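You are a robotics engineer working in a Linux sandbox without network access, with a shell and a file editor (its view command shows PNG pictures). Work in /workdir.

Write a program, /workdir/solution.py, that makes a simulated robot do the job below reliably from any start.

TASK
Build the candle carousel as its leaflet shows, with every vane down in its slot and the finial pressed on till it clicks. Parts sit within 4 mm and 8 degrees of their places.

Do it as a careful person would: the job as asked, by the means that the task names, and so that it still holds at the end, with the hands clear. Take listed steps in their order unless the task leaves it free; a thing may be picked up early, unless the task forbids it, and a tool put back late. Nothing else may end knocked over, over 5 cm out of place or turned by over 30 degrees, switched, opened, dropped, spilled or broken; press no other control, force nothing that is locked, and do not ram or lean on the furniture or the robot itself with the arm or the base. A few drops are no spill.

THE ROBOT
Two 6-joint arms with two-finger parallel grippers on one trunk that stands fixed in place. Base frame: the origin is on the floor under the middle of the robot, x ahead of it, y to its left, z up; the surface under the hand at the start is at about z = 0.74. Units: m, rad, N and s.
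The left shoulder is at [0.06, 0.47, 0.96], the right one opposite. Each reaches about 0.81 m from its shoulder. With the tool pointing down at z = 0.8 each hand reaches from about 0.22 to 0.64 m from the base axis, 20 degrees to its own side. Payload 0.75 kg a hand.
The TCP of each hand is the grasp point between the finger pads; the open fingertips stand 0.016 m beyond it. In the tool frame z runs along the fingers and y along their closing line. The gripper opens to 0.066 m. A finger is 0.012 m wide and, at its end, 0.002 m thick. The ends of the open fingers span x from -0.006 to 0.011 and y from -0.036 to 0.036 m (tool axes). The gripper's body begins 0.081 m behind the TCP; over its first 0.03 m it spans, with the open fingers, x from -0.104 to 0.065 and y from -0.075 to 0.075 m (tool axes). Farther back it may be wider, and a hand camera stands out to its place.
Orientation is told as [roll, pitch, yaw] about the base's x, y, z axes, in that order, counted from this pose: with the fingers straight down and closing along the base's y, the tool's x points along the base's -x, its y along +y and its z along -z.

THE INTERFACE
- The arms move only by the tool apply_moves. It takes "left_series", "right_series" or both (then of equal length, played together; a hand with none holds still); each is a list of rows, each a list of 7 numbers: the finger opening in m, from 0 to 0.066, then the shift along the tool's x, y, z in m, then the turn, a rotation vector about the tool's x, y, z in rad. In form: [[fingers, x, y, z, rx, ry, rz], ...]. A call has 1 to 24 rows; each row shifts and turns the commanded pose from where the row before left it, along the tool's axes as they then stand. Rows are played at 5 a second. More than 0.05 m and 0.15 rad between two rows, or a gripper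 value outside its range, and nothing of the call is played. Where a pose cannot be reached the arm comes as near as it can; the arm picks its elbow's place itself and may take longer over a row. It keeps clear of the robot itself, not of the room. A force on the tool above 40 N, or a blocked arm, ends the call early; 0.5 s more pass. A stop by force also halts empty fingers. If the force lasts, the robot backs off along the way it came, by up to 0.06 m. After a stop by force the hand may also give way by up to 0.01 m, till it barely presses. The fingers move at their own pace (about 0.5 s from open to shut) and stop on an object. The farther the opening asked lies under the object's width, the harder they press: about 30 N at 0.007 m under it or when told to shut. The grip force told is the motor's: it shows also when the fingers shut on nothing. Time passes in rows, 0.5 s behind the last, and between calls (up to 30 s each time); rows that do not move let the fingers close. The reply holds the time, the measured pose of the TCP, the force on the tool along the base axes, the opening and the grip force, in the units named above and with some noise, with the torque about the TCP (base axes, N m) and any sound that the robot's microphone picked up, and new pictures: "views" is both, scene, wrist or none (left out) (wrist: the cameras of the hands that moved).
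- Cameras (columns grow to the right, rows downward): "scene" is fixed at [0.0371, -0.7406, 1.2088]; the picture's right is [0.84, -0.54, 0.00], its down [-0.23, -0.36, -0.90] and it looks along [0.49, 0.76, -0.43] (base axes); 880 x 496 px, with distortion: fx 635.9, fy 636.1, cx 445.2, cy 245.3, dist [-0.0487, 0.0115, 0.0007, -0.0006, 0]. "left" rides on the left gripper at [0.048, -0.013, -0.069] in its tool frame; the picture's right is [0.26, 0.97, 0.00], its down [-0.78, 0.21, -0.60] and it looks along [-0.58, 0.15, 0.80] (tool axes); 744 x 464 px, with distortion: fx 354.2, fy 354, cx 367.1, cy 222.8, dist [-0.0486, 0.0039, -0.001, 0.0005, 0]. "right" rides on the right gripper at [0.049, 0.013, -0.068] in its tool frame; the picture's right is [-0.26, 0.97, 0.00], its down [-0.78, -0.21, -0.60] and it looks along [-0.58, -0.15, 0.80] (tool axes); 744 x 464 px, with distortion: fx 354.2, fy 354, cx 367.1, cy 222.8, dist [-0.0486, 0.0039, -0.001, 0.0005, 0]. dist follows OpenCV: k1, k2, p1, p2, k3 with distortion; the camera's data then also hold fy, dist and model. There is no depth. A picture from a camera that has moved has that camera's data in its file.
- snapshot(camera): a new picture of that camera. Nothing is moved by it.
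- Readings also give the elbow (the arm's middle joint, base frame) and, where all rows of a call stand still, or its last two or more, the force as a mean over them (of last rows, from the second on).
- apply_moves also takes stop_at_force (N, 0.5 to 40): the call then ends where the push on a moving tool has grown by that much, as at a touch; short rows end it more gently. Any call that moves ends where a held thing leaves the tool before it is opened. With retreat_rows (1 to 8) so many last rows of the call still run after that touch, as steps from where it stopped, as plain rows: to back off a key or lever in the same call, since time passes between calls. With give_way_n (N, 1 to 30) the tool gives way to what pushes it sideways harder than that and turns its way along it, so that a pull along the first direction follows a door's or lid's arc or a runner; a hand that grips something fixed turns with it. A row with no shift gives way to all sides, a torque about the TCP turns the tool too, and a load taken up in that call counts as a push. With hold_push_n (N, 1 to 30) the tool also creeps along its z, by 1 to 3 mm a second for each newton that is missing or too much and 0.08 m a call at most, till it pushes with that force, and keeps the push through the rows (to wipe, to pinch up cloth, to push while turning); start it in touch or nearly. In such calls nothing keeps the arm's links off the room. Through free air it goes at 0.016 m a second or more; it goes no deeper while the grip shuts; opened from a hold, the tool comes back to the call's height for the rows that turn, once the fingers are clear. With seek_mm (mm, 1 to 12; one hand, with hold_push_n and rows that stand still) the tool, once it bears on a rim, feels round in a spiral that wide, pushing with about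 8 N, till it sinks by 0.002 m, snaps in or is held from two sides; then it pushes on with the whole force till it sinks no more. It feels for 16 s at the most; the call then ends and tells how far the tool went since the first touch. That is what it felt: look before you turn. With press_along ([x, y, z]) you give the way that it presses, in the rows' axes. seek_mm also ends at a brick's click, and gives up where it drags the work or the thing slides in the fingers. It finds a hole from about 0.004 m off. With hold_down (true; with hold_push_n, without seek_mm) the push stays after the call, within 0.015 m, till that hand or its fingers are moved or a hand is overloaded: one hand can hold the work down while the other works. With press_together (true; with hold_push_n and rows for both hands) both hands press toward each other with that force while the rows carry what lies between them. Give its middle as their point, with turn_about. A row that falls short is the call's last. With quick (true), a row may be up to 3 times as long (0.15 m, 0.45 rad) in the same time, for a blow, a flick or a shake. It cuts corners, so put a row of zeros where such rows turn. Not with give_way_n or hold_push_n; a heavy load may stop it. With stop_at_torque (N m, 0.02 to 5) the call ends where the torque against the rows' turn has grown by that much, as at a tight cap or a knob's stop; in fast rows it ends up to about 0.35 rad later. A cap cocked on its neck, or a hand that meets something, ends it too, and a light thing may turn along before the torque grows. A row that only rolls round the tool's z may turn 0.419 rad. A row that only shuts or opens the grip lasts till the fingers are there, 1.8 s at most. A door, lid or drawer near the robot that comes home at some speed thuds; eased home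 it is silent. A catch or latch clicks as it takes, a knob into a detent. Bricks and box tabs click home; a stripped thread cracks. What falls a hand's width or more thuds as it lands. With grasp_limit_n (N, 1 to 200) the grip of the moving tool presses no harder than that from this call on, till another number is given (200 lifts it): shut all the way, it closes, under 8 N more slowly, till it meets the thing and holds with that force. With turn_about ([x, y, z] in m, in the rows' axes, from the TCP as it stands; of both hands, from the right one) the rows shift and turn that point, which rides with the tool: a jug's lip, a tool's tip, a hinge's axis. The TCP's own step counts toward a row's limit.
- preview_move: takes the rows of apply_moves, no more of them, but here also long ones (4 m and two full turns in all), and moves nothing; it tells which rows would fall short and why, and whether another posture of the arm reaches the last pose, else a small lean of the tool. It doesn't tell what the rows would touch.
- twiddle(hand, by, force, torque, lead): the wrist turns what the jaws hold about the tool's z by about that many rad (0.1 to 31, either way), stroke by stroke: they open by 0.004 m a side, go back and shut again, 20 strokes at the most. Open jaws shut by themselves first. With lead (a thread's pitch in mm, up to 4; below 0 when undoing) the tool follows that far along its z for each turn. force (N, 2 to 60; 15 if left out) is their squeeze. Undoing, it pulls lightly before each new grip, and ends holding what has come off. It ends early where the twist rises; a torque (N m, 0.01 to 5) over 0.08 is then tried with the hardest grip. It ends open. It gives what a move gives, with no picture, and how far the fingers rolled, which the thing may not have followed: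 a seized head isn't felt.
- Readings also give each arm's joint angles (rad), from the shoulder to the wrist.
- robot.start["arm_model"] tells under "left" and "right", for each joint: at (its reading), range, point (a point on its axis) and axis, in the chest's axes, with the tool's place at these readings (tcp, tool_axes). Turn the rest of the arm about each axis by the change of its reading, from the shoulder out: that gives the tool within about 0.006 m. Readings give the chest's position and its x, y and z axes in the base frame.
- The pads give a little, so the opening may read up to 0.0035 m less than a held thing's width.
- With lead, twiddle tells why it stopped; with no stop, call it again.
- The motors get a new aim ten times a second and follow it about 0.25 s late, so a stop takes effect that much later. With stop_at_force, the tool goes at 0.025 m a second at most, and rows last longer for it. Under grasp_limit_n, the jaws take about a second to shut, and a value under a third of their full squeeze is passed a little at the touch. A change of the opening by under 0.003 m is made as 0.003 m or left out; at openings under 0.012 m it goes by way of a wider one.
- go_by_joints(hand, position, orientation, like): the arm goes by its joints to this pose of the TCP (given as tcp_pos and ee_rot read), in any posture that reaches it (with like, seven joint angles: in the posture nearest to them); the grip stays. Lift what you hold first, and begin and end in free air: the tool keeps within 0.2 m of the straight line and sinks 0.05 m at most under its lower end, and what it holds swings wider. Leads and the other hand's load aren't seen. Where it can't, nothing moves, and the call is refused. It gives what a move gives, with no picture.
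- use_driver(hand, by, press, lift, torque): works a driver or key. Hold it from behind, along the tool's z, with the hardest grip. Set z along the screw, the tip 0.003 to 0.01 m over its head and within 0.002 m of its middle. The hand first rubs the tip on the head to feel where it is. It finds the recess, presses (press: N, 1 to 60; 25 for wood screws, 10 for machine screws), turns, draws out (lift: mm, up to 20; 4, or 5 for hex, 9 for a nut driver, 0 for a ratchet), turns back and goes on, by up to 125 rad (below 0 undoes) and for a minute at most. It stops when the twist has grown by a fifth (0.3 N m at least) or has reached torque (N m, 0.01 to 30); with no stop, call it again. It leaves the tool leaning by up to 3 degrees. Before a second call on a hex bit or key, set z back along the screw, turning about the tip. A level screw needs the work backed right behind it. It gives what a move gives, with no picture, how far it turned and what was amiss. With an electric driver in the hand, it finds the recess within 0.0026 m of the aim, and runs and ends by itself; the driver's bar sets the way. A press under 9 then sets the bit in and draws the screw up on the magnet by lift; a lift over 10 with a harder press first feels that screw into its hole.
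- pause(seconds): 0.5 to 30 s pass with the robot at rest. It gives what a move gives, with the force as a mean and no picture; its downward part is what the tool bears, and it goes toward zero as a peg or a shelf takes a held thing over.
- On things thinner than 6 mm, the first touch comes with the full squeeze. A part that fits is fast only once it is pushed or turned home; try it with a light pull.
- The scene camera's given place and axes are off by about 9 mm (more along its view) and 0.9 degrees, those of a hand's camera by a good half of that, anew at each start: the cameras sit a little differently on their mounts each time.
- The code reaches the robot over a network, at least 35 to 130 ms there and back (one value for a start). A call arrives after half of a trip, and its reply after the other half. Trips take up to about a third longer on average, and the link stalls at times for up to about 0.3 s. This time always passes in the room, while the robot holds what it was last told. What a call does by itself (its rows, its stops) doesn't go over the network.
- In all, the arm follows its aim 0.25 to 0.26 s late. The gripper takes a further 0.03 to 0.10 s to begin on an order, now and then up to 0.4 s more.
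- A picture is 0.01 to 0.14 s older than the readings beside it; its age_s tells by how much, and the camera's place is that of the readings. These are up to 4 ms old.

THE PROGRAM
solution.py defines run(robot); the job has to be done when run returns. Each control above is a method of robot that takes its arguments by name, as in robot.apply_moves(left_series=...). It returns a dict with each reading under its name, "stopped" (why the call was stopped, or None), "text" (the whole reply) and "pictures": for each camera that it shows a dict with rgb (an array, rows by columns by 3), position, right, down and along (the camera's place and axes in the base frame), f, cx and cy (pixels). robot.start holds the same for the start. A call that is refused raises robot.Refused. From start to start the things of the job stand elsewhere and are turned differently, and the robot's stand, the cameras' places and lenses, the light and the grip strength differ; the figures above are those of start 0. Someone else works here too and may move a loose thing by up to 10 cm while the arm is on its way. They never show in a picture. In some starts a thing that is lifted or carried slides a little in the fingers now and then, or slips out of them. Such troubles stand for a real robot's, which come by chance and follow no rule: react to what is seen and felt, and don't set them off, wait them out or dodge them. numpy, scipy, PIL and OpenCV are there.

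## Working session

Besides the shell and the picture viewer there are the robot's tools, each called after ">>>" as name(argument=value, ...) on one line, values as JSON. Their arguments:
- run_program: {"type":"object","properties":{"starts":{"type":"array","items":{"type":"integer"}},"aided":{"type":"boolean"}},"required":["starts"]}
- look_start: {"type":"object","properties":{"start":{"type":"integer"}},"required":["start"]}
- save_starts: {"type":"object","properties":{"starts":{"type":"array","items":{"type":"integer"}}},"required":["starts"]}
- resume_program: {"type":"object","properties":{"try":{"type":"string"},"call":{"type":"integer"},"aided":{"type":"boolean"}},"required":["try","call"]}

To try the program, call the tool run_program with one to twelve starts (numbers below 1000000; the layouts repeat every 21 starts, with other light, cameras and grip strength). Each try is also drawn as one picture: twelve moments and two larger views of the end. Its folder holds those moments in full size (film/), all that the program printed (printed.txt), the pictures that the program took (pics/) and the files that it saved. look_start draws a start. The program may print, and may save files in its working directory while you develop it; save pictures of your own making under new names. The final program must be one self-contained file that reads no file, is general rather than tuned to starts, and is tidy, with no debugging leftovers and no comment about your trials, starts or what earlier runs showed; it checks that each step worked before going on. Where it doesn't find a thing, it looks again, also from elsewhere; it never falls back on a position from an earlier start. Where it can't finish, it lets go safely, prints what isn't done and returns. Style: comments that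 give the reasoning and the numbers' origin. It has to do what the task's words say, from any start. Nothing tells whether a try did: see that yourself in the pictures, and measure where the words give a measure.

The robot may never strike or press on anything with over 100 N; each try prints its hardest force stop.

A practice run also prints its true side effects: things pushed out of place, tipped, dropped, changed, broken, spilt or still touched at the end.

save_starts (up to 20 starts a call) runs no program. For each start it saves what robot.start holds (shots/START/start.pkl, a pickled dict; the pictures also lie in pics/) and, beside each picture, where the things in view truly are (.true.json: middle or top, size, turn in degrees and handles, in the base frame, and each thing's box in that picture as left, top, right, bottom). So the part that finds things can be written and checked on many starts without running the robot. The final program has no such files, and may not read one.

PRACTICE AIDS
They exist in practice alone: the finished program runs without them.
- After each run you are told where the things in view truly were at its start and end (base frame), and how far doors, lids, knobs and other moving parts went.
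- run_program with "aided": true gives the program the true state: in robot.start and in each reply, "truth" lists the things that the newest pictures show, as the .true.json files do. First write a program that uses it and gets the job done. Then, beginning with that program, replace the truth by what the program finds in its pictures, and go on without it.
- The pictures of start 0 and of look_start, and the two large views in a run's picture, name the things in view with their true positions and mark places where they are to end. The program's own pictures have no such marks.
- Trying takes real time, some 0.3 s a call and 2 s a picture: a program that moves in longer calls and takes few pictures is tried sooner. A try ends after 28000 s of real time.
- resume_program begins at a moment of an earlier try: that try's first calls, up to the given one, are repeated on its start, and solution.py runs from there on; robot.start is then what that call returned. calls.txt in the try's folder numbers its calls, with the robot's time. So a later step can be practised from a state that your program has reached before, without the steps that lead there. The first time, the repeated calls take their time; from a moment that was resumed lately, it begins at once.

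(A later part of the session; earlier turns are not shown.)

```bash
cd /workdir; cat src/87_hands.py src/75_grips.py src/80_plan.py
```

```text
# ---------------------------------------------------------------------------------------------
# Taking, passing and putting down parts
# ---------------------------------------------------------------------------------------------

def in_hand(body, slide, swivel):
    """How far a held part may be off: the pads centre and align it, but it may slide and swivel."""
    return carried_over(np.array([slide, .6 * MM, slide, .06, swivel, .04]), inv(body.T) @ shift(PADS))


# Slides (m) and swivels (rad) between the pads that are too large for one fit to follow.
SLIDES = shift(PADS) @ twist([np.eye(6)[k] * size * sign for k, size in ((0, .005), (2, .005), (4, .16))
                              for sign in (1, -1, 2, -2)]) @ shift(-PADS)


class Hands(Watch):
    """What the hands do with a part, each time with a check that it worked."""

    def holds(self, hand):
        return self.arms[hand].stance.opening > .4 * MM

    def grip_of(self, part):
        # The pads give by about 1.2 mm.
        return Grips.of(inv(part.T), self.arms[part.hand].stance.opening + 1.2 * MM)

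    def grasp(self, hand, part, grip, goal):
        """Line the open fingers up before a part, slide them over it and shut them."""
        rig, arm, before = self.rig, self.arms[hand], goal @ shift(-BACK_OFF * EZ)
        if norm(between(rig.tool(hand), before)[:2]) > 2 * MM:
            rig.settle(hand, before, PADS, 1.5 * MM, 3)
        try:
            rig.straight(hand, goal, 4 * MM)
            there = rig.settle(hand, goal, PADS, .8 * MM, 5) < 3 * MM
            reached = rig.tool(hand)
            # The pads give by up to 3.5 mm; a wider reading means that they sit on something else.
            if not (there and -3.5 * MM < rig.fingers(hand, 0) - grip.width[0] < 1.7 * MM and self.holds(hand)):
                raise Trouble('the fingers did not get the %s' % part.kind.name)
        except Trouble:
            self.let_go(hand, max(grip.opening[0], arm.stance.opening + 6 * MM * (arm.grip == 0)))
            raise
        return reached

    def let_go(self, hand, opening):
        """Open the fingers and draw them back. A stop by force halts them, so they may need telling again."""
        for _ in range(3):
            with suppress(Trouble):
                self.rig.fingers(hand, opening)
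                return self.rig.straight(hand, self.rig.tool(hand) @ shift(-BACK_OFF * EZ), 5 * MM, learn=False)

    def track(self, views, part, slide, swivel, hand=None, others=None, wide=False):
        """Measure how a part lies in its hand, along with other bodies; gives the fitted poses."""
        hand, before, expected = hand or part.hand, part.match, Body(part.shape, part.T)

        def measured(reach=10):
            return self.measure(views, {part: in_hand(part, slide, swivel), **(others or {})}, hand, reach)

        if not self.holds(part.hand):
            raise Trouble('the %s has slipped out' % part.kind.name)
        poses = measured()
        for attempt in range(5 * (wide or part.match < .85 * before)):
            if attempt and part.match > .82:
                break
            # First come slides from the best pose so far, then random poses round the expected one.
            moves = DICE.multivariate_normal(np.zeros(6), in_hand(expected, 3 * MM, .1), 10)
            starts = [*(expected.T @ twist(moves) if attempt % 2 else SLIDES @ part.T)]
            # A vane's tab may only now have come into sight, on the other side than was thought.
            starts += [part.T @ VANE_FLIP] * (part.shape is VANE and not attempt)
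            trials = [Body(part.shape, T, part.hand) for T in starts]
            for trial in trials:
                fit(views, {trial: in_hand(trial, 2 * MM, .08)}, [body for body in self.things if body is not part],
                    16 if attempt else 6, self.arms[hand].stance)
            best = max(trials, key=lambda trial: trial.evidence)
            # A few points more or less prove nothing; one camera alone often sees only a few.
            if best.evidence > part.evidence + 10:
                part.T = best.T
                poses = measured(16 if attempt else 10)
        if part.match < .45:
            raise Trouble('the %s does not lie in the hand as expected' % part.kind.name)
        return poses

    def lift(self, hand, part, grip):
        """Lift a part off its place. One that has jammed in its rack is let go, or the whole mat would come along."""
        rig, low = self.rig, self.rig.tool(hand)
        rig.straight(hand, shift(LIFT * EZ) @ low, 5 * MM, learn=False)
        # A free lift ends less than 4 mm short, or else with less than 10 N.
        if rig.tool(hand)[2, 3] < low[2, 3] + LIFT - 4 * MM and rig.reply[hand + '_ft_force'][2] < -10:
            rig.straight(hand, low, 5 * MM, learn=False)
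            self.release(part, grip.opening[0])
            raise Trouble('the %s is stuck' % part.kind.name)

    def release(self, part, opening):
        """Let go of a part that is not mounted; where it comes to rest has to be looked for."""
        hand = part.hand
        part.T, part.hand = self.rig.tool(hand) @ part.T, None
        self.forget(part)
        self.let_go(hand, opening)

    def crowded(self, part, T, grip, views):
        """Whether open fingers at T would meet another thing. A knock may have shifted the mat with its racks."""
        racks, = self.all_of('racks')
        known = racks.T
        if RACKS.distance(apply(inv(known), part.middle[None]))[0] < .07:
            self.measure(views, {racks: racks.kind.spread(2.5 * MM)}, views[0].hand, 16)
            racks.T = racks.T if racks.evidence > 10 else known
        others = Solids((body.shape, body.T) for body in self.things if body is not part and not body.hand)
        return others.least_gap(gripper_parts(T @ shift(-np.outer((0, .5), BACK_OFF * EZ)), grip.opening[0])).min() < -.7 * MM

    def pick(self, part, hand, grip, T):
        """Take a loose part in a grip, with the tool at about T; False if it lies too far from there."""
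        rig, arm, planned = self.rig, self.arms[hand], part.T
        self.go_home(OTHER[hand])
        rig.fingers(hand, grip.opening[0])
        # It looks from some way off first, in case the part has been moved, and again from near.
        stops = inverse(hand, shift(np.outer((.05, .025, 0), EZ)) @ T @ shift(-np.outer((2, 1.6, 1), BACK_OFF * EZ)))
        fit_for_use = ((awkwardness(arm, stops) < NEVER) & (abs(stops - stops[2]).max(1) < 1)
                       & (self.solids().least_gap(arm_parts(hand, stops, grip.opening[0])) > 12 * MM))
        # What stands level stays so; and its height is known from what it rests on.
        views, spread, up = [], part.kind.spread(2.5 * MM), part.T[2, :3]
        spread[3:5] = np.minimum(spread[3:5], .02 if up[2] > .9999 else 1)
        spread = np.diag(spread ** 2 + 1e-12) - np.pad(np.outer(up, up), (0, 3)) * ((2.5 * MM) ** 2 - (1.1 * MM) ** 2)
        for q in [*stops[:2][fit_for_use[:2]][:1], stops[2]]:
            self.go(hand, q)
            views += rig.look(hand)
            self.measure(views, {part: spread}, hand, 12)
            self.measure(views[-1:], {part: part.kind.spread(.3 * MM)}, hand, 4)
            if part.points > 30 and part.match < .55:
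                self.forget(part)
                raise Trouble('the %s is not where it was' % part.kind.name)
        goal = part.T @ inv(planned) @ T
        if norm(between(T, goal) * (1, 1, 1, .03, .03, .03)) > 8 * MM or self.crowded(part, goal, grip, views):
            return False
        try:
            reached = self.grasp(hand, part, grip, goal)
        except Trouble:
            self.forget(part)
            raise
        part.T, part.hand, self.rest = inv(grip.G[0]) @ grip.open_at[0] @ inv(reached) @ part.T, hand, part.T
        self.lift(hand, part, grip)
        self.track(rig.look(hand), part, 2 * MM, .12, wide=True)
        return True

    def check_grips(self, part, taken):
        if pair_costs(self.grip_of(part), taken)[0] >= NEVER:
            raise Trouble('the %s has slid in the fingers' % part.kind.name)

    def hand_over(self, part, T, held, taken):
        """Pass a part from the grip `held`, with that hand's tool at T, into the grip `taken`."""
        rig, giver, taker = self.rig, part.hand, OTHER[part.hand]
        self.go_home(taker)
        self.go(giver, inverse(giver, T))
        # The two cameras will see the part along the fingers; a look from the side tells its depth.
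        there, wider, views = rig.tool(giver) @ part.T, taken.widened(6 * MM), []
        eyes = [(T @ rig.calibration.eyes[hand])[:3, 3] for hand, T in ((giver, rig.tool(giver)), (taker, there @ taken.G[0]))]
        rig.fingers(taker, OPEN)
        q = self.vantage(taker, apply(there, part.kind.marks), .15, eyes)
        if q is not None and self.go(taker, q, insist=False):
            views = rig.look(taker)
            self.track(views + rig.look(giver), part, 1.5 * MM, .06, taker, wide=True)
            self.check_grips(part, taken)
        taken = wider if pair_costs(held, wider)[0] < pair_costs(held, taken)[0] + .5 else taken
        rig.fingers(taker, taken.opening[0])
        self.go(taker, inverse(taker, rig.tool(giver) @ part.T @ taken.G[0] @ shift(-BACK_OFF * EZ)))
        for view in views:
            view.stances = view.stances | {giver: self.arms[giver].stance}
        poses = self.track(views + rig.look(*HANDS), part, 1 * MM, .04, taker, wide=True)
        self.check_grips(part, taken)
        there = poses[self.arms[giver].stance] @ part.T
        part.T, part.hand = inv(self.grasp(taker, part, taken, there @ taken.G[0])) @ there, taker
        self.let_go(giver, held.opening[0])
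        self.track(rig.look(*HANDS), part, 2 * MM, .12, wide=True)

    def put_down(self, part):
        """Set a held part down on a free and handy place of the mat: upright, as it lay, or else anyhow."""
        rig, hand, held, (mat, deep, wide), n = self.rig, part.hand, self.grip_of(part), self.mat, 1500
        self.go_home(OTHER[hand])
        others, solids = Solids((body.shape, body.T) for body in self.things if not body.hand), self.solids([part])
        pointing_down = tool_turn(0, DICE.uniform(.2, 1, n), DICE.uniform(-np.pi, np.pi, n)) @ part.T
        # A vane cannot stand on its tab.
        for drop, turned_so in itertools.product((0, 7 * MM), [np.eye(4), self.rest, pointing_down][part.shape is VANE:]):
            places = apply(mat, DICE.uniform(-1, 1, (n, 3)) * (deep - .05, wide - .05, 0))
            T = shift(places) @ pose(turn(2, DICE.uniform(-np.pi, np.pi, n)) @ turned_so, np.zeros(3)) @ shift(-part.shape.middle)
            T[:, 2, 3] += mat[2, 3] - apply(T, part.shape.corners)[..., 2].min(1)
            # The arms work best 0.33 to 0.55 m from a shoulder, well away from the carousel and from other parts.
            reach = np.min([norm((places - shoulder)[:, :2]) for shoulder in SHOULDER.values()], 0)
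            gaps = others.gap(part.shape, T, .04)
            costs = np.maximum(abs(reach - .44) - .11, 0) + np.maximum(.2 - norm(places - self.base.T[:3, 3]), 0) - 3 * gaps
            free = (gaps > .012) & (solids.gap(part.shape, shift(.012 * EZ) @ T) > 8 * MM)
            # Should the fingers stick out below it, the part has to drop the last few millimetres.
            T = shift(drop * EZ) @ T[free][np.argsort(costs[free])]
            for some in np.split(T, (25, 100))[:2]:
                if len(some):
                    grips, (tool,) = holding(solids, self.arms[hand], held, part.kind.alike(some), LIFT)
                    if grips.cost[0] < NEVER:
                        self.go(hand, inverse(hand, shift(LIFT * EZ) @ tool))
                        rig.straight(hand, shift(-2 * MM * EZ) @ tool, 3 * MM, learn=False)
                        return self.release(part, held.opening[0])
        raise Trouble('there is no place to put the %s down' % part.kind.name)
# ---------------------------------------------------------------------------------------------
# Ways to hold the parts
# ---------------------------------------------------------------------------------------------

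BACK_OFF = 25 * MM    # how far the open fingers come and go along their own length
PADS = np.array([3, 0, 10]) * MM   # where the pads meet a part, in the tool frame


def resemblance(A, B):
    """1 for equal tool poses, falling to 0 at about 23 mm or 35 degrees between them."""
    return np.maximum(1 - norm(norm((A - B)[..., :3, :] * (1, 0, 1, 30))) / .7, 0)


class Grips:
    """Poses of the tool in a part's frame: `G` as it holds the part and `open_at` before the fingers
    shut. Each has the width between the pads, the opening with which they come, and a cost."""

    def __init__(self, G, open_at, width, opening, cost):
        self.G, self.open_at, self.width, self.opening, self.cost = G, open_at, width, opening, cost

    @classmethod
    def of(cls, G, width, cost=0.):
        G = np.reshape(G, (-1, 4, 4))
        width, cost = (np.broadcast_to(a, len(G)) for a in (width, cost))
        # Openings under 12 mm are not set directly; 4 mm a side are well beyond the arm's scatter.
        return cls(G, G, width, np.clip(width + 8 * MM, 13 * MM, OPEN), cost)

    @classmethod
    def joined(cls, sets):
        return cls(*map(np.concatenate, zip(*[vars(grips).values() for grips in sets])))

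    def __len__(self):
        return len(self.G)

    def __getitem__(self, index):
        return Grips(*[a[np.atleast_1d(index)] for a in vars(self).values()])

    def turned(self, turns):
        """Each grip after each of the turns of the part."""
        return Grips(*[(turns @ a[:, None]).reshape(-1, 4, 4) if a.ndim > 1 else a.repeat(len(turns))
                       for a in vars(self).values()])

    def widened(self, by):
        return Grips(self.G, self.open_at, self.width, np.minimum(self.opening + by, OPEN), self.cost)

    def priced(self, cost):
        return Grips(self.G, self.open_at, self.width, self.opening, np.minimum(cost, NEVER))

    def best(self, count):
        """The cheapest ones, but not many that are alike."""
        chosen, costs = [], self.cost.copy()
        while len(chosen) < count and costs.min(initial=NEVER) < NEVER:
            chosen.append(costs.argmin())
            costs = np.maximum(costs, self.cost + 3 * resemblance(self.G, self.G[chosen[-1]]))
            costs[chosen] = NEVER
        return self[np.array(chosen, int)]

    def room(self, shape):
        """How near the part comes to the open fingers on their way in."""
        part = Solids([(shape, np.eye(4))])
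        return np.min([part.least_gap(gripper_parts(self.open_at @ shift(-back * BACK_OFF * EZ), self.opening))
                       for back in (0, .5, 1)], 0)

    def skewed(self, count):
        """Grips that come up to 35 degrees askew; a light part swings into line as the pads shut."""
        grips = self[DICE.integers(len(self), size=count)]
        skews = unit(DICE.normal(size=(count, 3)) * (1, .5, 1)) * DICE.uniform(8, 35, (count, 1)) * DEG
        grips.open_at = grips.G @ shift(PADS) @ pose(rotation(skews), np.zeros(3)) @ shift(-PADS)
        grips.opening = np.minimum(grips.opening + DICE.uniform(.005, .03, count) * norm(skews), OPEN)
        grips.cost = grips.cost + .5 + 8 * norm(skews) ** 2
        return grips


def pinches(point, width, cost, T=np.eye(4), sides=(0,), depths=(9,), step=7.5):
    """Grips that close on a point (mm) along the y axis of T, coming from all round that axis;
    `depths` are the point's z in the tool frame, where the fingers end at 16."""
    roll, side, depth = grid(np.arange(0, 360, step) * DEG, np.array(sides) * DEG, depths)
    G = shift(np.array(point) * MM) @ T @ turn(1, roll) @ turn(2, side) @ shift(-np.outer(depth, MM * EZ) - PADS * EX)
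    return Grips.of(G, width * MM, cost + .15 * (depth - 9))


def grips_on(shape, *spots):
    """Those of the pinches in which nothing but the pads comes near the part, even if they go 2 mm too deep."""
    grips, part = Grips.joined(spots), Solids([(shape, np.eye(4))])
    touch = np.minimum(*[part.least_gap(gripper_parts(grips.G @ shift(deeper * EZ), grips.width)) for deeper in (0, 2 * MM)])
    return grips[(grips.room(shape) > .9 * MM) & (touch > -.4 * MM)]


BOTH = (0, 180)
ON_BLADE = pose(BLADE @ turn(0, 90 * DEG), np.zeros(3))
GRIPS = {
    'platter': grips_on(PLATTER, *[pinches((0, 0, z), 6, cost, turn(2, a * DEG), step=15)
                                   for z, cost in ((100, 0), (70, .2), (140, .6)) for a in range(0, 120, 15)]),
    'tree': grips_on(TREE, pinches((0, 0, 16.5), 26, 0, depths=(9, 12)), pinches((0, 0, 4.5), 16.8, 1, depths=(11.5,)),
                     pinches((0, 0, 28.5), 20.8, 2.5, depths=(11,)), pinches((0, 0, 40.5), 14.8, 3, depths=(11,))),
    'post': grips_on(POST, pinches((0, 0, 88), 15, .1), pinches((0, 0, 60), 15, 0), pinches((0, 0, 10), 24, 1)),
    'beam': grips_on(BEAM, *[pinches((0, y, 5), 22, y / 40, turn(2, 90 * DEG), BOTH, (11, 13)) for y in (0, 25, 50)]),
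    'taper': grips_on(TAPER, *[pinches((0, 0, z), 12.8, cost, depths=(9, 12)) for z, cost in ((54, 0), (60, .4), (32, .1), (10, 1))]),
    'hub': grips_on(HUB, pinches((0, 0, 12), 54, 0, turn(2, 90 * DEG), BOTH)),
    'vane': grips_on(VANE, *[pinches((x, 0, 10.5), 6.2, cost, sides=BOTH, depths=(9.5, 12)) for x, cost in ((2.5, 0), (5, .5))],
                     pinches((0, 0, -6.5), 4.1, 1.5, sides=BOTH, depths=(11,), step=15),
                     pinches((8.5, 0, 8.85), 17.7, 1.5, turn(0, 90 * DEG), BOTH, (13,), 15),
                     *[pinches((x, 0, 11.9), 2.2, x / 60, ON_BLADE, BOTH, (11,)) for x in (32, 50, 68)]),
    'finial': grips_on(FINIAL, pinches((0, 0, 30), 18.2, 0, depths=(10, 12.5)), pinches((0, 0, 5), 14.2, .5, depths=(12,))),
}
# More ways to get a vane off the table: by its blade's rim, by its block lengthwise, or from edge to edge.
RIM_GRIPS = grips_on(VANE, pinches((4.6, 0, 3), 18.2, 1.5, turn(2, 90 * DEG), BOTH, (11, 13), 15), *[
    pinches(apply(BLADE, np.array([x, side * y, 0])), 2.2, 1.5, ON_BLADE, BOTH, (11,), 15)
    for x, y in ((40, 5), (56, 8), (70, 11), (80, 0)) for side in {1, -np.sign(y) or 1}])
EDGE_GRIPS = grips_on(VANE, *[pinches((x, 0, 11.9), 2 * np.interp(x + 5, *BLADE_OUTLINE.T), 4.5, pose(BLADE, np.zeros(3)),
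                                      BOTH, (11, 13.5), 15) for x in (24, 40, 56, 66)])
# ---------------------------------------------------------------------------------------------
# Planning: which hand takes a part how, and whether it has to change hands on its way
# ---------------------------------------------------------------------------------------------

LIFT = 30 * MM     # a part is lifted straight up by this much
HOVER = 12 * MM    # and brought to this height above what it goes onto
HANDOVER = 3.      # the cost of changing hands


def holding(solids, arm, grips, poses, rise, brush=0.):
    """The grips, priced with the least cost of holding a part in one of the poses (coming or
    going with open fingers, and rising or sinking with the part); and the tool's poses then.
    The poses are the same for all grips, or one row of them for each."""
    T = poses @ grips.open_at[:, None]
    steps = [(0, 0), (0, 1), (1, 0), (.5, 0), (0, .5)]

    def posture(T, back, up):
        return inverse(arm.hand, shift(up * rise * EZ) @ T @ shift(-back * BACK_OFF * EZ))

    # The postures are judged first; a wrist that lies this low would put the palm into the table.
    costs = np.where(T[..., 2, 3] - .1 * T[..., 2, 2] > TABLE + .04, 0, NEVER)
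    for back, up in steps[:3]:
        alive = costs < NEVER
        q = posture(T[alive], back, up)
        if back == up:
            there = np.zeros(costs.shape + (6,))
            there[alive] = q
        costs[alive] = np.maximum(costs[alive], awkwardness(arm, q) + NEVER * (abs(q - there[alive]).max(1) > .7))
    # Then the clearances, for each grip only as long as it may still gain by another pose.
    order, totals = np.argsort(costs, 1), np.full(costs.shape, NEVER)
    for some in np.split(order, (2, 6, 16), axis=1):
        i, j = np.nonzero(np.take_along_axis(costs, some, 1) < totals.min(1, keepdims=True) - .3)
        j, gaps = some[i, j], np.full(len(i), ROOMY)
        for back, up in steps:
            opening = (grips.width if up else grips.opening)[i]
            gaps = np.minimum(gaps, solids.least_gap(arm_parts(arm.hand, posture(T[i, j], back, up), opening)))
            i, j, gaps = (a[tightness(gaps, brush) < NEVER] for a in (i, j, gaps))
        totals[i, j] = costs[i, j] + tightness(gaps, brush)
    return grips.priced(grips.cost + totals.min(1)), T[np.arange(len(T)), totals.argmin(1)]


def pair_costs(held, grips):
    """The cost of coming into each of the grips while the other hand has the part in `held`."""
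    D = inv(held.G[0]) @ grips.G
    # The hands need room for their bodies; so they have to come from different sides.
    apart = np.arccos(np.clip(D[:, 2, 2], -1, 1))
    alive, gaps = np.nonzero(apart > 55 * DEG)[0], np.full(len(grips), ROOMY)
    giver = Solids((shape, T) for opening, back in ((held.width, 0), (held.opening, 0), (held.opening, BACK_OFF))
                   for shape, T, _ in gripper_parts(shift(-back * EZ), opening[0]))
    for back in (0, BACK_OFF):
        parts = gripper_parts(D[alive] @ shift(-back * EZ), grips.opening[alive])
        gaps[alive] = np.minimum(gaps[alive], giver.least_gap(parts[::-1]))
        alive = alive[gaps[alive] > 2 * MM]
    costs = np.full(len(grips), NEVER)
    costs[alive] = tightness(gaps[alive] - 1.2 * MM) + grips.cost[alive] + held.cost[0] + HANDOVER
    return costs


class Route:
    """Plans the way of one part to one of the seats, past solids among which it isn't counted.
    Tool poses like the `shunned` ones, in which something has gone wrong, cost more. The table ends
    about at x = `edge`."""

    def __init__(self, arms, kind, solids, seats, depth, shunned, edge):
        self.arms, self.kind, self.solids, self.seats, self.rise = arms, kind, solids, seats, depth + HOVER
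        self.shunned, self.edge = shunned, edge
        self.turns = kind.turns[::1 if kind.fold else 8]
        self.grips, self.known_ends, self.known_stands = GRIPS[kind.name], {}, {}

    def holding(self, hand, grips, *where):
        grips, T = holding(self.solids, self.arms[hand], grips, *where)
        return grips.priced(grips.cost + sum(2 * resemblance(T, S) for S in self.shunned)), T

    def picks(self, hand, part, skewed):
        """The best grips in which a hand can take the part up."""
        grips, poses = Grips.joined([self.grips] + [RIM_GRIPS] * (part.shape is VANE)), self.kind.alike(part.T)
        # What stands in a rack or on a peg cannot swing into line, and would jam.
        skewed &= not (part.shape in (VANE, TAPER, POST) and part.T[2, 2] > .97)
        found = [self.holding(hand, Grips.joined([grips] + [EDGE_GRIPS] * (skewed and part.shape is VANE)), poses, LIFT)[0]]
        for _ in range(4 * skewed):
            tried = self.holding(hand, grips.skewed(20000), DICE.choice(poses, (20000, 1)), LIFT)[0]
            tried = tried[np.argsort(tried.cost)[:np.clip((tried.cost < NEVER).sum(), 1, 2000)]]
            found.append(tried.priced(tried.cost + NEVER * (tried.room(part.shape) < 2 * MM)))
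            if found[-1].cost.min() < 3.5 or tried.cost.min() >= NEVER:
                break
        return Grips.joined(found).best(100)

    def tool_for(self, hand, grip, part):
        return self.holding(hand, grip, self.kind.alike(part.T), LIFT)[1][0]

    def mounting(self, hand, grips):
        # A cup behind the frame may lie at the end of the reach; there a finger may brush a post, which stands firm.
        return self.holding(hand, Grips.of(grips.G, grips.width, grips.cost), self.kind.alike(self.seats), self.rise,
                            3.5 * MM * (self.kind.shape is TAPER))

    def ends(self, hand):
        """The best grips in which a hand can mount the part."""
        if hand not in self.known_ends:
            self.known_ends[hand] = self.mounting(hand, self.grips)[0].best(24)
        return self.known_ends[hand]

    def stands(self, hand):
        """Random tool poses in which a hand can hold out a part to the other one, with their costs."""
        if hand not in self.known_stands:
            side, n = np.sign(SHOULDER[hand][1]), 12000
            T = shift(DICE.uniform((self.edge + .06, -.22, .84), (.56, .22, 1.12), (n, 3))) @ tool_turn(
                side * DICE.uniform(-2.4, .3, n), np.arccos(DICE.uniform(-.6, 1, n)), DICE.uniform(-np.pi, np.pi, n))
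            q, away = inverse(hand, T), inverse(hand, T @ shift(-BACK_OFF * EZ))
            # What slips from a low hold, well away from the table's edge, stays on the table.
            costs = (awkwardness(self.arms[hand], np.array([q, away])).max(0) + 4 * (T[:, 2, 3] - .84)
                     + 12 * np.maximum(self.edge + .14 - T[:, 0, 3], 0))
            good = np.nonzero(costs < 2.5)[0]
            self.known_stands[hand] = T[good], costs[good]
        return self.known_stands[hand]

    def meeting(self, hand, held, taken):
        """The cost and the giver's tool pose for passing the part from one grip into another."""
        T, costs = self.stands(hand)
        U = T @ inv(held.G[0]) @ taken.G[0]
        q, p = inverse(hand, T), [inverse(OTHER[hand], U @ shift(-back * EZ)) for back in (0, BACK_OFF)]
        costs = costs + awkwardness(self.arms[OTHER[hand]], np.array(p)).max(0) + NEVER * (abs(p[0] - p[1]).max(1) > .5)
        order = np.argsort(costs)[:40]
        order = order[costs[order] < NEVER]
        load = Body(self.kind.shape, inv(held.G[0]))
        order = order[self.solids.least_gap(arm_parts(hand, q[order], held.opening[0], load)) >= ROOMY]
        order = order[self.solids.least_gap(arm_parts(OTHER[hand], p[0][order], taken.opening[0])) >= ROOMY]
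        for k in order[:4]:
            giver, taker = arm_parts(hand, q[k], 0.), arm_parts(OTHER[hand], np.array(p)[:, k], 0.)
            if min(Solids(part[:2] for part in giver[3:]).least_gap(taker).min(),
                   Solids(part[:2] for part in giver).least_gap(taker[3:]).min()) >= ROOMY:
                return costs[k], T[k]
        return NEVER, None

    def by_one_handover(self, hand, held):
        """Chains of grips with their costs, leaving out that of the meetings."""
        ends = self.ends(OTHER[hand]).turned(self.turns)
        costs = np.array([pair_costs(held[a], ends) for a in range(len(held))])
        for a, b in zip(*np.unravel_index(np.argsort(costs, None), costs.shape)):
            yield costs[a, b], (held[a], ends[b])

    def by_two_handovers(self, hand, held):
        turns, ends = self.turns, self.ends(hand).best(8)
        relay = self.grips.best(150 if self.kind.fold else 50).turned(turns)
        if len(ends):
            first, second = (np.array([pair_costs(grips[k], relay) for k in range(len(grips))]) for grips in (held, ends))
            first, second = (costs.reshape(len(costs), -1, len(turns)).swapaxes(0, 1) for costs in (first, second))
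            total = first.min((1, 2)) + second.min((1, 2))
            for c in np.argsort(total):
                (a, s), (b, t) = (np.unravel_index(costs[c].argmin(), costs.shape[1:]) for costs in (first, second))
                last = ends[b].turned(turns[None, s] @ inv(turns[t]))
                yield total[c], (held[a], relay[c * len(turns) + s], last)

    def plan(self, sources):
        """The cheapest way on from the grips that each hand has or can get.

        Gives the cost, the hand, its chain of grips and the giver's tool pose at the first handover."""
        best = NEVER, None, (), None
        for hand, held in sources.items():
            direct = held.priced(self.mounting(hand, held)[0].cost).best(1)
            if len(direct) and direct.cost[0] < best[0]:
                best = direct.cost[0], hand, (direct,), None
        for count, chains, most in ((1, self.by_one_handover, 16), (2, self.by_two_handovers, 8)):
            for hand, held in sources.items():
                if len(held) and held.cost.min() + count * (HANDOVER + 1) < best[0]:
                    for cost, chain in itertools.islice(chains(hand, held.best(most)), 60):
                        if cost + count >= best[0]:
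                            break
                        meetings = []
                        for giver, a, b in zip((hand, OTHER[hand]), chain, chain[1:]):
                            if cost < best[0]:
                                meetings.append(self.meeting(giver, a, b))
                                cost += meetings[-1][0]
                        if cost < best[0]:
                            best = cost, hand, chain, meetings[0][1]
        return best
```

```bash
cd /workdir; cat src/85_watch.py src/35_parts.py src/56_kinds.py
```

```text
# ---------------------------------------------------------------------------------------------
# Keeping track of the room
# ---------------------------------------------------------------------------------------------

# Postures of the left arm that show the table from many sides with every joint at varied angles,
# which the calibration needs; the hand stays 0.2 m above the table. The right arm mirrors them.
SURVEY = np.array([
    [-.92, -.09, 1.85, .46, 1.55, 1.01], [.3, .07, 1.84, -.74, 1.56, .5], [-.29, .08, 1.67, .13, 1.08, 2.19],
    [-.41, .46, 1.01, -.18, 1.57, 2.26], [-.8, .47, 1.21, .7, 1.21, 2.07], [-.78, .31, 1.3, -.08, 1.36, 2.62],
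    [.09, .09, 1.82, -.76, 1.06, -1.62], [-.81, -.49, 2.4, .64, .59, -2.2], [-.9, .09, 1.66, .05, .87, -1.07]])
# In these orders the arms are never in each other's way.
SURVEYS = {'left': SURVEY, 'right': SURVEY[[0, 8, 4, 7, 6, 2, 5, 3, 1]] * (-1, 1, 1, -1, 1, -1)}
# The part of the table that the arms can work on, a little above its top.
GROUND = np.stack(grid(np.linspace(.2, .78, 20), np.linspace(-.52, .52, 35), [TABLE + .02]), -1)


def upright(T):
    return pose(swing(T[:3, 2], EZ) @ T[:3, :3], T[:3, 3])


def lay_to_rest(body, mat):
    """Put right what pictures leave open: no part stands on its tip, and what nearly stands, stands."""
    name, up = body.kind.name, body.T[2, 2]
    if name == 'beam' and abs(body.T[2, 0]) > .8:
        return
    if name == 'beam':
        body.T = body.T @ turned(5, 1, 180 * (up < 0))[0]
    elif up < -.9 and not body.kind.fold:
        body.T = body.T @ body.kind.likes[1]
    elif up < -.9 and name == 'vane' and body.T[2, 3] > TABLE + .036:
        # It stands in a rack, which hides its tab; blade and block are much the same upside down.
        body.T = body.T @ VANE_FLIP
    if body.T[2, 2] > np.cos((54 if name == 'beam' and abs(body.T[2, 1]) < .03 else 9) * DEG) and name != 'vane':
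        middle = shift(body.shape.middle)
        body.T = upright(body.T @ middle) @ inv(middle)
        # A taper's foot is hidden in its rack, where it stands on the mat.
        body.T[2, 3] = max(body.T[2, 3], mat[2, 3] - 1 * MM if name == 'taper' else 0)


def support_spread(support):
    """The base stays put; platter and hub spin freely and rock a little on their pins."""
    rock, spin = (.008, .01) if support.kind.fixed else (.015, .08)
    return np.array([1.5 * MM, 1.5 * MM, 1.5 * MM, rock, rock, spin])


class Watch:
    """The rig, and what it knows of the things around it."""

    def __init__(self, robot):
        self.rig, self.things, self.around, self.zones = Rig(robot), [], [], []
        self.arms, self.mounted, self.lost, self.base = self.rig.arms, {}, [], None
        # Till the base is found, the mat may be anywhere within reach.
        self.mat = shift([.49, 0, TABLE + 8 * MM]), .29, .52

    def load(self, hand):
        return next((body for body in self.things if body.hand == hand), None)

    def all_of(self, name):
        return [body for body in self.things if body.kind.name == name]

    def loose(self, name):
        return [body for body in self.all_of(name) if body not in self.mounted]

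    def solids(self, without=(), arms=(), zones=None):
        """Everything that stands in the room, the zones, and the given arms with what they hold."""
        placed = [(body.shape, body.pose(self.rig.stances))
                  for body in self.things + self.lost + self.around + (self.zones if zones is None else zones)
                  if body not in without and body.hand in (None, *arms)]
        for hand in arms:
            placed += [part[:2] for part in arm_parts(hand, self.rig.joints(hand), self.arms[hand].stance.opening)]
        return Solids(placed)

    def go(self, hand, goal, insist=True, zones=()):
        """Take an arm to a posture, round whatever is in its way; tells whether there was a way."""
        start, arm = self.rig.joints(hand), self.arms[hand]
        if travel(start, goal) < 3 * MM:
            return True
        # It keeps out of all zones but those in which it begins or ends.
        ends = arm_parts(hand, np.array([start, goal]), arm.stance.opening, self.load(hand))
        zones = [zone for zone in [*self.zones, *zones] if Solids([(zone.shape, zone.T)]).least_gap(ends).min() > 0]
        for caution in (1, .6, .35, .15) if insist else (1,):
            way = find_way(arm, start, goal, self.solids((), [OTHER[hand]], zones), arm.stance.opening, self.load(hand), caution)
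            if way:
                with suppress(*[Trouble] * (not insist)):
                    self.rig.follow({hand: paced(start, *way)})
                    return True
        if insist:
            raise Trouble('there is no clear way for the %s arm' % hand)
        return False

    def rise_above(self, hand, zone):
        """Take an arm out of a zone upwards, with as little of a move to the side as may be."""
        arm, T, n = self.arms[hand], self.rig.tool(hand), 400
        back = DICE.random((n, 1)) ** 2 * unit(SHOULDER[hand] - T[:3, 3]) * (.15, .15, 0)
        ways = np.vstack([np.zeros(3), back + DICE.uniform(0, .25, (n, 1)) * EZ])
        q = inverse(hand, shift(ways) @ T)
        gaps = self.solids((), [OTHER[hand]], [zone]).least_gap(arm_parts(hand, q, arm.stance.opening, self.load(hand)))
        costs = awkwardness(arm, q) + 5 * travel(q, q[0]) + 20 * norm(ways[:, :2]) + NEVER * (gaps < ROOMY)
        if gaps[0] < ROOMY and costs.min() < NEVER:
            self.go(hand, q[costs.argmin()], insist=False)

    def go_home(self, hand):
        if travel(self.rig.joints(hand), HOME[hand]) > .03:
            self.go(hand, HOME[hand])

    def vantage(self, hand, P, distance, seen_from=(), coming=()):
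        """A posture from which a hand's camera sees most of the points P, from a new side; it
        leaves room for the shapes that are `coming`. None if there is no such posture."""
        arm, n, point = self.arms[hand], 6000, P.mean(0)
        azimuth, rise = DICE.uniform(-np.pi, np.pi, n), DICE.uniform(15, 80, n) * DEG
        far = distance * DICE.uniform(.9, 1.9, n)
        # The points are put a little above the picture's middle, clear of the camera's own fingers.
        eyes = (shift(point) @ turn(2, azimuth) @ turn(1, rise + np.pi / 2) @ shift(-np.outer(far, EZ))
                @ turn(2, DICE.uniform(-np.pi, np.pi, n)) @ turn(0, -.15))
        q = inverse(hand, eyes @ inv(self.rig.calibration.eyes[hand]))
        costs = awkwardness(arm, q) + 2 * far / distance + .7 * travel(q, self.rig.joints(hand))
        for eye in seen_from:
            apart = angle_between(eyes[:, :3, 3] - point, eye - point)
            costs += 4 * (1 - np.sin(apart)) ** 2 / len(seen_from) ** .5
        solids = Solids(self.solids(arms=[OTHER[hand]]).placed + list(coming))
        order = np.argsort(costs)[:min(250, (costs < NEVER).sum())]
        order = order[solids.least_gap(arm_parts(hand, q[order], arm.stance.opening, self.load(hand))) >= ROOMY][:30]
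        screens = [(shape, T, 0.) for shape, T in solids.placed[:len(solids.placed) - len(coming)]]
        for k in order:
            costs[k] += 6 * (1 - unhidden(P, eyes[k, :3, 3], screens).mean())
        return q[order[costs[order].argmin()]] if len(order) else None

    def survey(self):
        """Look round with both arms, calibrate them and find the kit."""
        rig = self.rig
        views = [rig.view(hand, rig.robot.start['pictures'][hand]) for hand in HANDS]
        for k in range(len(SURVEY) + 1):
            ends = {hand: (rig.joints(hand), np.vstack([SURVEYS[hand], HOME[hand]])[k]) for hand in HANDS}
            count = int(max(max(travel(a, b) / .033, abs(b - a).sum() / .12) for a, b in ends.values())) + 4
            along = .5 - .5 * np.cos(np.linspace(0, np.pi, count + 1)[1:, None])
            rig.follow({hand: a + (b - a) * along for hand, (a, b) in ends.items()})
            views += rig.look(*HANDS * (k < len(SURVEY)))
        rig.calibration.adjust(views, feature_tracks(views))
        rig.note(rig.reply)
        self.find_kit(views)

    def find_kit(self, views):
        self.around, self.zones = surroundings(*self.mat, self.rig.calibration.cloud)
        self.search(views, 1)
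        if not self.things:
            raise Trouble('the base is not to be seen')
        self.base = base = self.things[0]
        # The base is the same after half a turn; the racks tell which way round the mat lies.
        base.T = pose(turn(2, wrap(heading(base.T[:3, 0]), np.pi)), base.T[:3, 3])
        options = [Body(RACKS, T, kind=KINDS['racks']) for T in base.kind.alike(base.T)]
        for racks in options:
            fit(views, {racks: racks.kind.spread(2 * MM) * (1, 1, .3, 1, 1, 1)}, [base], 8)
        self.things.append(racks := max(options, key=lambda racks: racks.match))
        self.mounted[base] = None
        self.mat = pose(upright(racks.T), base.T[:3, 3]) @ shift(MAT_MIDDLE), *MAT_HALVES
        self.around, self.zones = surroundings(*self.mat, self.rig.calibration.cloud)
        self.detect(views, GROUND, .62)
        self.search(views, sum(kind.count for kind in KINDS.values()))

    def missing(self):
        return [name for name, kind in KINDS.items() if len(self.all_of(name)) < kind.count]

    def detect(self, views, P, least):
        """Add what is missing of the kit, as far as the views show it over the points P."""
        volume = Volume(views, (*P.min(0)[:2] - .03, TABLE - .009), (*P.max(0)[:2] + .03, .9),
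                        [body for body in self.things if body.hand is None], self.mat)
        for name in self.missing() if self.base else ['base']:
            kind, standing = KINDS[name], [body for body in self.things if body.hand is None]
            for body in find(volume, views, kind, kind.count - len(self.all_of(name)), standing, least):
                lay_to_rest(body, self.mat[0])
                self.things.append(body)

    def forget(self, body):
        """A part is not where it was thought to be. Till it is found, the arms keep clear of that place."""
        self.lost.append(Body(body.shape, body.pose(self.rig.stances)))
        self.things.remove(body)
        self.mounted.pop(body, None)
        for rider in [rider for rider, support in self.mounted.items() if support is body]:
            self.forget(rider)

    def look_round(self, P, views, times=3):
        """Add to the views till they show nearly all of the points P so many times, from near."""
        def shown(view):
            eye = view.T[:3, 3]
            screens = view.grippers() + [(body.shape, body.pose(view.stances), 0.) for body in self.things if not body.hand]
            return view.contains(view.project(P), 20) & (norm(P - eye) < .38) & unhidden(P, eye, screens)

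        # What is missing may stand anywhere; the arms keep above it.
        tops = [max(KINDS[name].shape.corners[:, 2].max(), .07) for name in self.missing() if not KINDS[name].fixed]
        unseen = [block((-1, 1), (-1, 1), (-.02, max(tops) + 5 * MM), self.mat[0])] if tops else []
        for hand, zone in itertools.product(HANDS, unseen):
            self.rise_above(hand, zone)
        near, lack = norm(P[:, None] - P) < .1, np.full(len(P), float(times)) - sum(map(shown, views))
        while (need := near @ np.maximum(lack, 0)).max() > .3 * near.sum(1).max():
            patch = near[need.argmax()]
            middle = P[patch].mean(0)
            eyes = [view.T[:3, 3] for view in best_views(views, P[patch], times)]
            # What no camera gets to see is given up after a few tries.
            lack[patch] -= .5
            for hand in sorted(HANDS, key=lambda hand: norm(SHOULDER[hand] - middle) + .3 * bool(self.load(hand))):
                q = self.vantage(hand, P[patch], .19, eyes, [(zone.shape, zone.T) for zone in unseen])
                if q is not None and self.go(hand, q, False, unseen):
                    views += self.rig.look(hand)
                    lack -= shown(views[-1]) * np.where(patch, .5, 1)
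                    break

    def search(self, views, count):
        """Look till so many things are known: where some were lost, then farther and farther round."""
        for radius, times, least in ((.13, 4, .7), (.26, 3, .68), (99, 0, .7), (99, 4, .58)):
            away = norm(GROUND[:, None, :2] - np.reshape([body.middle[:2] for body in self.lost], (-1, 2))).min(1, initial=9)
            P = GROUND[away < radius]
            if len(P) and len(self.things) < count and self.missing():
                self.look_round(P, views, times)
                self.recheck(views)
                self.detect(views, GROUND[away < radius + .06], least)
        self.lost = []

    def look_closer(self, parts):
        views = []
        for part in parts:
            self.look_round(apply(part.T, part.kind.marks), views)
        self.recheck(views)

    def recheck(self, views):
        """Put right the loose parts that the views show, and forget those that are not there."""
        for body in [body for body in self.things if not (body in self.mounted or body.hand or body.kind.fixed)]:
            seen = refine(views, body.kind, [body.T], [other for other in self.things if other is not body], 2.5 * MM)
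            if seen.points > 80 and seen.match > .62:
                body.T = seen.T
                lay_to_rest(body, self.mat[0])
            elif seen.points > 120 and seen.match < .45:
                self.forget(body)

    def riders(self, support):
        """The trees on the platter and the vanes in the hub hide much of it, but show how it has spun."""
        return [body for body, below in self.mounted.items() if below is support and body.shape in (TREE, VANE)]

    def measure(self, views, spreads, hand, reach=8):
        """Fit bodies for the use of one arm as it stands; what is mounted on them moves along."""
        before = {body: body.T for body in spreads}
        poses = fit(views, spreads, self.things, reach, self.arms[hand].stance,
                    [(rider, body) for body in spreads for rider in self.riders(body)])
        for body, T in before.items():
            if not body.kind.fold:
                # A round part's turn about its axis means nothing, and must not make a hand turn.
                body.T = pose(swing(T[:3, 2], body.T[:3, 2]) @ T[:3, :3], body.T[:3, 3])
            self.move_riders(body, body.T @ inv(T))
        return poses

    def relocate(self, support, views, hand):
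        """Find the platter or the hub again when it may have spun farther than one fit follows."""
        def fitted(angle):
            self.place(support, start @ turn(2, angle))
            self.measure(views, {support: 2 * support_spread(support)}, hand, 12)
            # Unless the pictures clearly say otherwise, it has hardly spun.
            found = support.points * (support.match - .35) * (.8 if abs(angle) > .1 else 1)
            return found if support.match > .55 else -abs(angle), support.T

        # Its sides look alike; only riders tell them apart.
        start, side = support.T, 360 / support.kind.fold
        period = 360 if self.riders(support) else side
        angles = wrap(np.arange(0, period, 15 if support.match < .62 else side) * DEG, period * DEG)
        self.place(support, max(map(fitted, angles), key=lambda result: result[0])[1])

    def place(self, body, T):
        self.move_riders(body, T @ inv(body.T))
        body.T = T

    def move_riders(self, body, move):
        for rider, support in self.mounted.items():
            if support is body:
                rider.T = move @ rider.T
                self.move_riders(rider, move)
# ---------------------------------------------------------------------------------------------
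# The kit and the gripper, in millimetres as measured in calibrated pictures. A part's z axis
# points up when it is mounted, and its origin is the middle of the face that it rests on then.
# ---------------------------------------------------------------------------------------------

def peg(radius, foot, top, at=(0, 0, 0), colour=CREAM):
    return Turned(colour, [(0, foot), (radius, foot), (radius, top - 2.1), (radius - 1.35, top), (0, top)], at, 1.2)


def slot_rim(T):
    return apply(T, np.array([[-4.9, -2.3, 0], [4.9, -2.3, 0], [4.9, 2.3, 0], [-4.9, 2.3, 0]]))


POST_PLACES = circle(82, 16, n=2, start=90 * DEG)
CUP_PLACES = circle(84, 18, n=4, start=45 * DEG)
TREE_PLACES = circle(36, 5, n=3)
SLOT_PLACES = turn(2, np.arange(6) * 60 * DEG) @ shift([17, 0, 22])

BASE = Shape(
    Turned(WALNUT, [(0, 0), (105.9, 0), (105.9, 12), (101.9, 16), (0, 16)], step=2),
    Turned(BRASS, [(0, 16), (8, 16), (8, 19), (0, 19)]), peg(2.8, 19, 42, colour=STEEL),
    *[peg(4.05, 16, 32, (x, y, 0)) for x, y, _ in POST_PLACES],
    *[Turned(BRASS, [(0, 16), (15, 16), (15, 18), (9.6, 18), (9.6, 30), (6.7, 30), (6.7, 18)], (x, y, 0))
      for x, y, _ in CUP_PLACES])
PLATTER = Shape(
    Turned(WHITE, [(3, 5), (3, 0), (54, 0), (54, 5), (0, 5)]),
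    Turned(ORANGE, [(0, 5), (9, 5), (9, 33.3), (4, 39.4), (0, 39.4)]),
    Turned(STEEL, [(0, 39.4), (3, 39.4), (3, 162), (1, 165), (0, 165)]),
    *[peg(2.95, 5, 15.2, (x, y, 0)) for x, y, _ in TREE_PLACES])
TREE = Shape(
    Turned(ORANGE, [(3.2, 8), (3.2, 0), (8.4, 0), (8.4, 12), (0, 12)]),
    Turned(GREEN, [(0, 12), (13, 12), (13, 20.8), (7.5, 27.9), (10.4, 27.9), (5, 39.9), (7.4, 39.9), (.6, 56), (0, 56)]))
POST = Shape(Turned(ORANGE, [
    (4.3, 10), (4.3, 0), (12, 0), (12, 17), (7, 23.7), (9.4, 33.3), (7.5, 49.6), (7.5, 99.8), (9.5, 110), (7, 117),
    (10, 121), (10, 125), (3.9, 125), (3.9, 137.1), (1.9, 140), (0, 140)]))
BEAM = Shape(
    Solid(WALNUT, box((-11, 11), (-95, 95), (0, 10))),
    *[Hole(WALNUT, circle(4.6, 10, (0, y))) for y in (-82, 0, 82)],
    *[Hole(WALNUT, circle(4.6, 0, (0, y))[::-1], -EZ) for y in (-82, 0, 82)])
TAPER = Shape(Turned(RED, [(0, 0), (6.4, 0), (6.4, 64), (2, 72), (0, 72)]))
HUB = Shape(
    Solid(RED, np.vstack([circle(31.2, z, n=6, start=30 * DEG) for z in (0, 22)])), peg(3, 22, 30),
    *[Hole(RED, slot_rim(T)) for T in SLOT_PLACES])
BLADE = shift([0, 0, 11.9]) @ turn(0, 28 * DEG)
BLADE_OUTLINE = np.array([(11.2, 4.9), (71, 18.2), (75.6, 16.8), (85, 5.8), (86.7, 2)])
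VANE = Shape(
    Solid(CREAM, box((-4.5, 13.7), (-3.1, 3.1), (0, 17.7))),
    Solid(CREAM, np.vstack([box((-4.65, 4.65), (-2.05, 2.05), (0, -11.5)), box((-3.5, 3.5), (-1, 1), (-13.1,))])),
    Solid(CREAM, apply(BLADE, np.vstack([box((x,), (-w, w), (-1.1, 1.1)) for x, w in BLADE_OUTLINE]))))
FINIAL = Shape(Turned(BRASS, [
    (3.3, 8), (3.3, 0), (7.1, 0), (7.1, 9), (5.2, 20), (9.1, 25.5), (9.1, 34.4), (3.3, 39.4), (.4, 48.2), (0, 48.2)],
    step=1.2))
# The mat, the racks for vanes and tapers and the pegs for the posts are one piece with the base, and share its frame.
RACKS = Shape(
    *[Solid(ORANGE, box((x - 12, x + 12), (160, 340), (0, 16)), 2) for x in (-185, -35)],
    Solid(ORANGE, box((-200, -170), (-340, -150), (0, 14)), 2), *[peg(4.05, 0, 16, (-110, y, 0)) for y in (-170, -230)])
MAT_MIDDLE, MAT_HALVES = np.array([-38, 0, 0]) * MM, (185 * MM, 366 * MM)

# One finger when shut. Its inner face leans away from the tip by 0.1 mm for each mm.
FINGER_TIP = box((-2, 8), (0, 1.5), (16,))
FINGER_MIDDLE = box((-19, 16.9), (4.7, 22.1), (-30,))
FINGER_ROOT = np.vstack([box((-28, 30), (6, 29), (-52,)), box((-23, 23), (5, 30), (-74,))])
FINGERS = [Shape(Solid(BLACK, np.vstack([FINGER_TIP, FINGER_MIDDLE]) * [1, side, 1]),
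                 Solid(BLACK, np.vstack([FINGER_MIDDLE, FINGER_ROOT]) * [1, side, 1], 3)) for side in (1, -1)]
# Rail, motor, bracket, its case, wrist; the hand camera comes last, as it doesn't hide its own view.
PALM_BOXES = [((-39, 26), (-77, 77), (-100, -72)), ((-42, 20), (-46, 46), (-138, -100)),
              ((-70, -42), (-24, 24), (-138, -114)), ((-118, -70), (-26, 26), (-139, -92)),
              ((-27, 27), (-27, 27), (-228, -138)), ((26, 66), (-30, 30), (-94, -64))]
PALM = Shape(*[Solid(BLACK, box(*b), 4) for b in PALM_BOXES], feelers=512)
# Upper arm and forearm, in the frames after the second and third joint.
LINKS = {1: Shape(Solid(BLACK, box((-25, 80), (-45, 45), (170, 325)), 8), feelers=128),
         2: Shape(Solid(BLACK, box((-25, 25), (-35, 35), (-25, 290)), 8), feelers=128)}


def finger_poses(T, opening):
    return [(finger, T @ shift(np.multiply.outer(opening, side / 2 * EY))) for finger, side in zip(FINGERS, (1, -1))]
def turned(height, axis, *degrees, x=0.):
    """Turns about an axis through a point at that height (mm) in a part."""
    centre = shift([x * MM, 0, height * MM])
    return list(centre @ turn(axis, np.array(degrees) * DEG) @ inv(centre))


VANE_FLIP, = turned(11.9, 0, 180)
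# A vane may lie rolled any way round its blade, and with either end first.
VANE_LIKES = [flip @ roll for flip in turned(11.9, 2, 0, 180, x=41) for roll in turned(11.9, 0, *range(0, 360, 30))][1:]
KINDS = {kind.name: kind for kind in (
    Kind('base', BASE, 1, 2, turned(0, 2, 90), fixed=True),
    Kind('racks', RACKS, 1, 1, fixed=True),
    Kind('post', POST, 2, 0, turned(70, 0, 180)),
    Kind('taper', TAPER, 4, 0, turned(36, 0, 180)),
    Kind('platter', PLATTER, 1, 3, turned(0, 2, 30, 60, 90)),
    Kind('hub', HUB, 1, 6, turned(11, 2, 30) + turned(11, 0, 180)),
    Kind('beam', BEAM, 1, 2, turned(5, 1, 90) + list(shift(np.outer((14, -14), MM * EY)))),
    Kind('tree', TREE, 3, 0, turned(28, 0, 180)),
    Kind('finial', FINIAL, 1, 0, turned(22, 0, 180)),
    Kind('vane', VANE, 6, 1, VANE_LIKES))}
```

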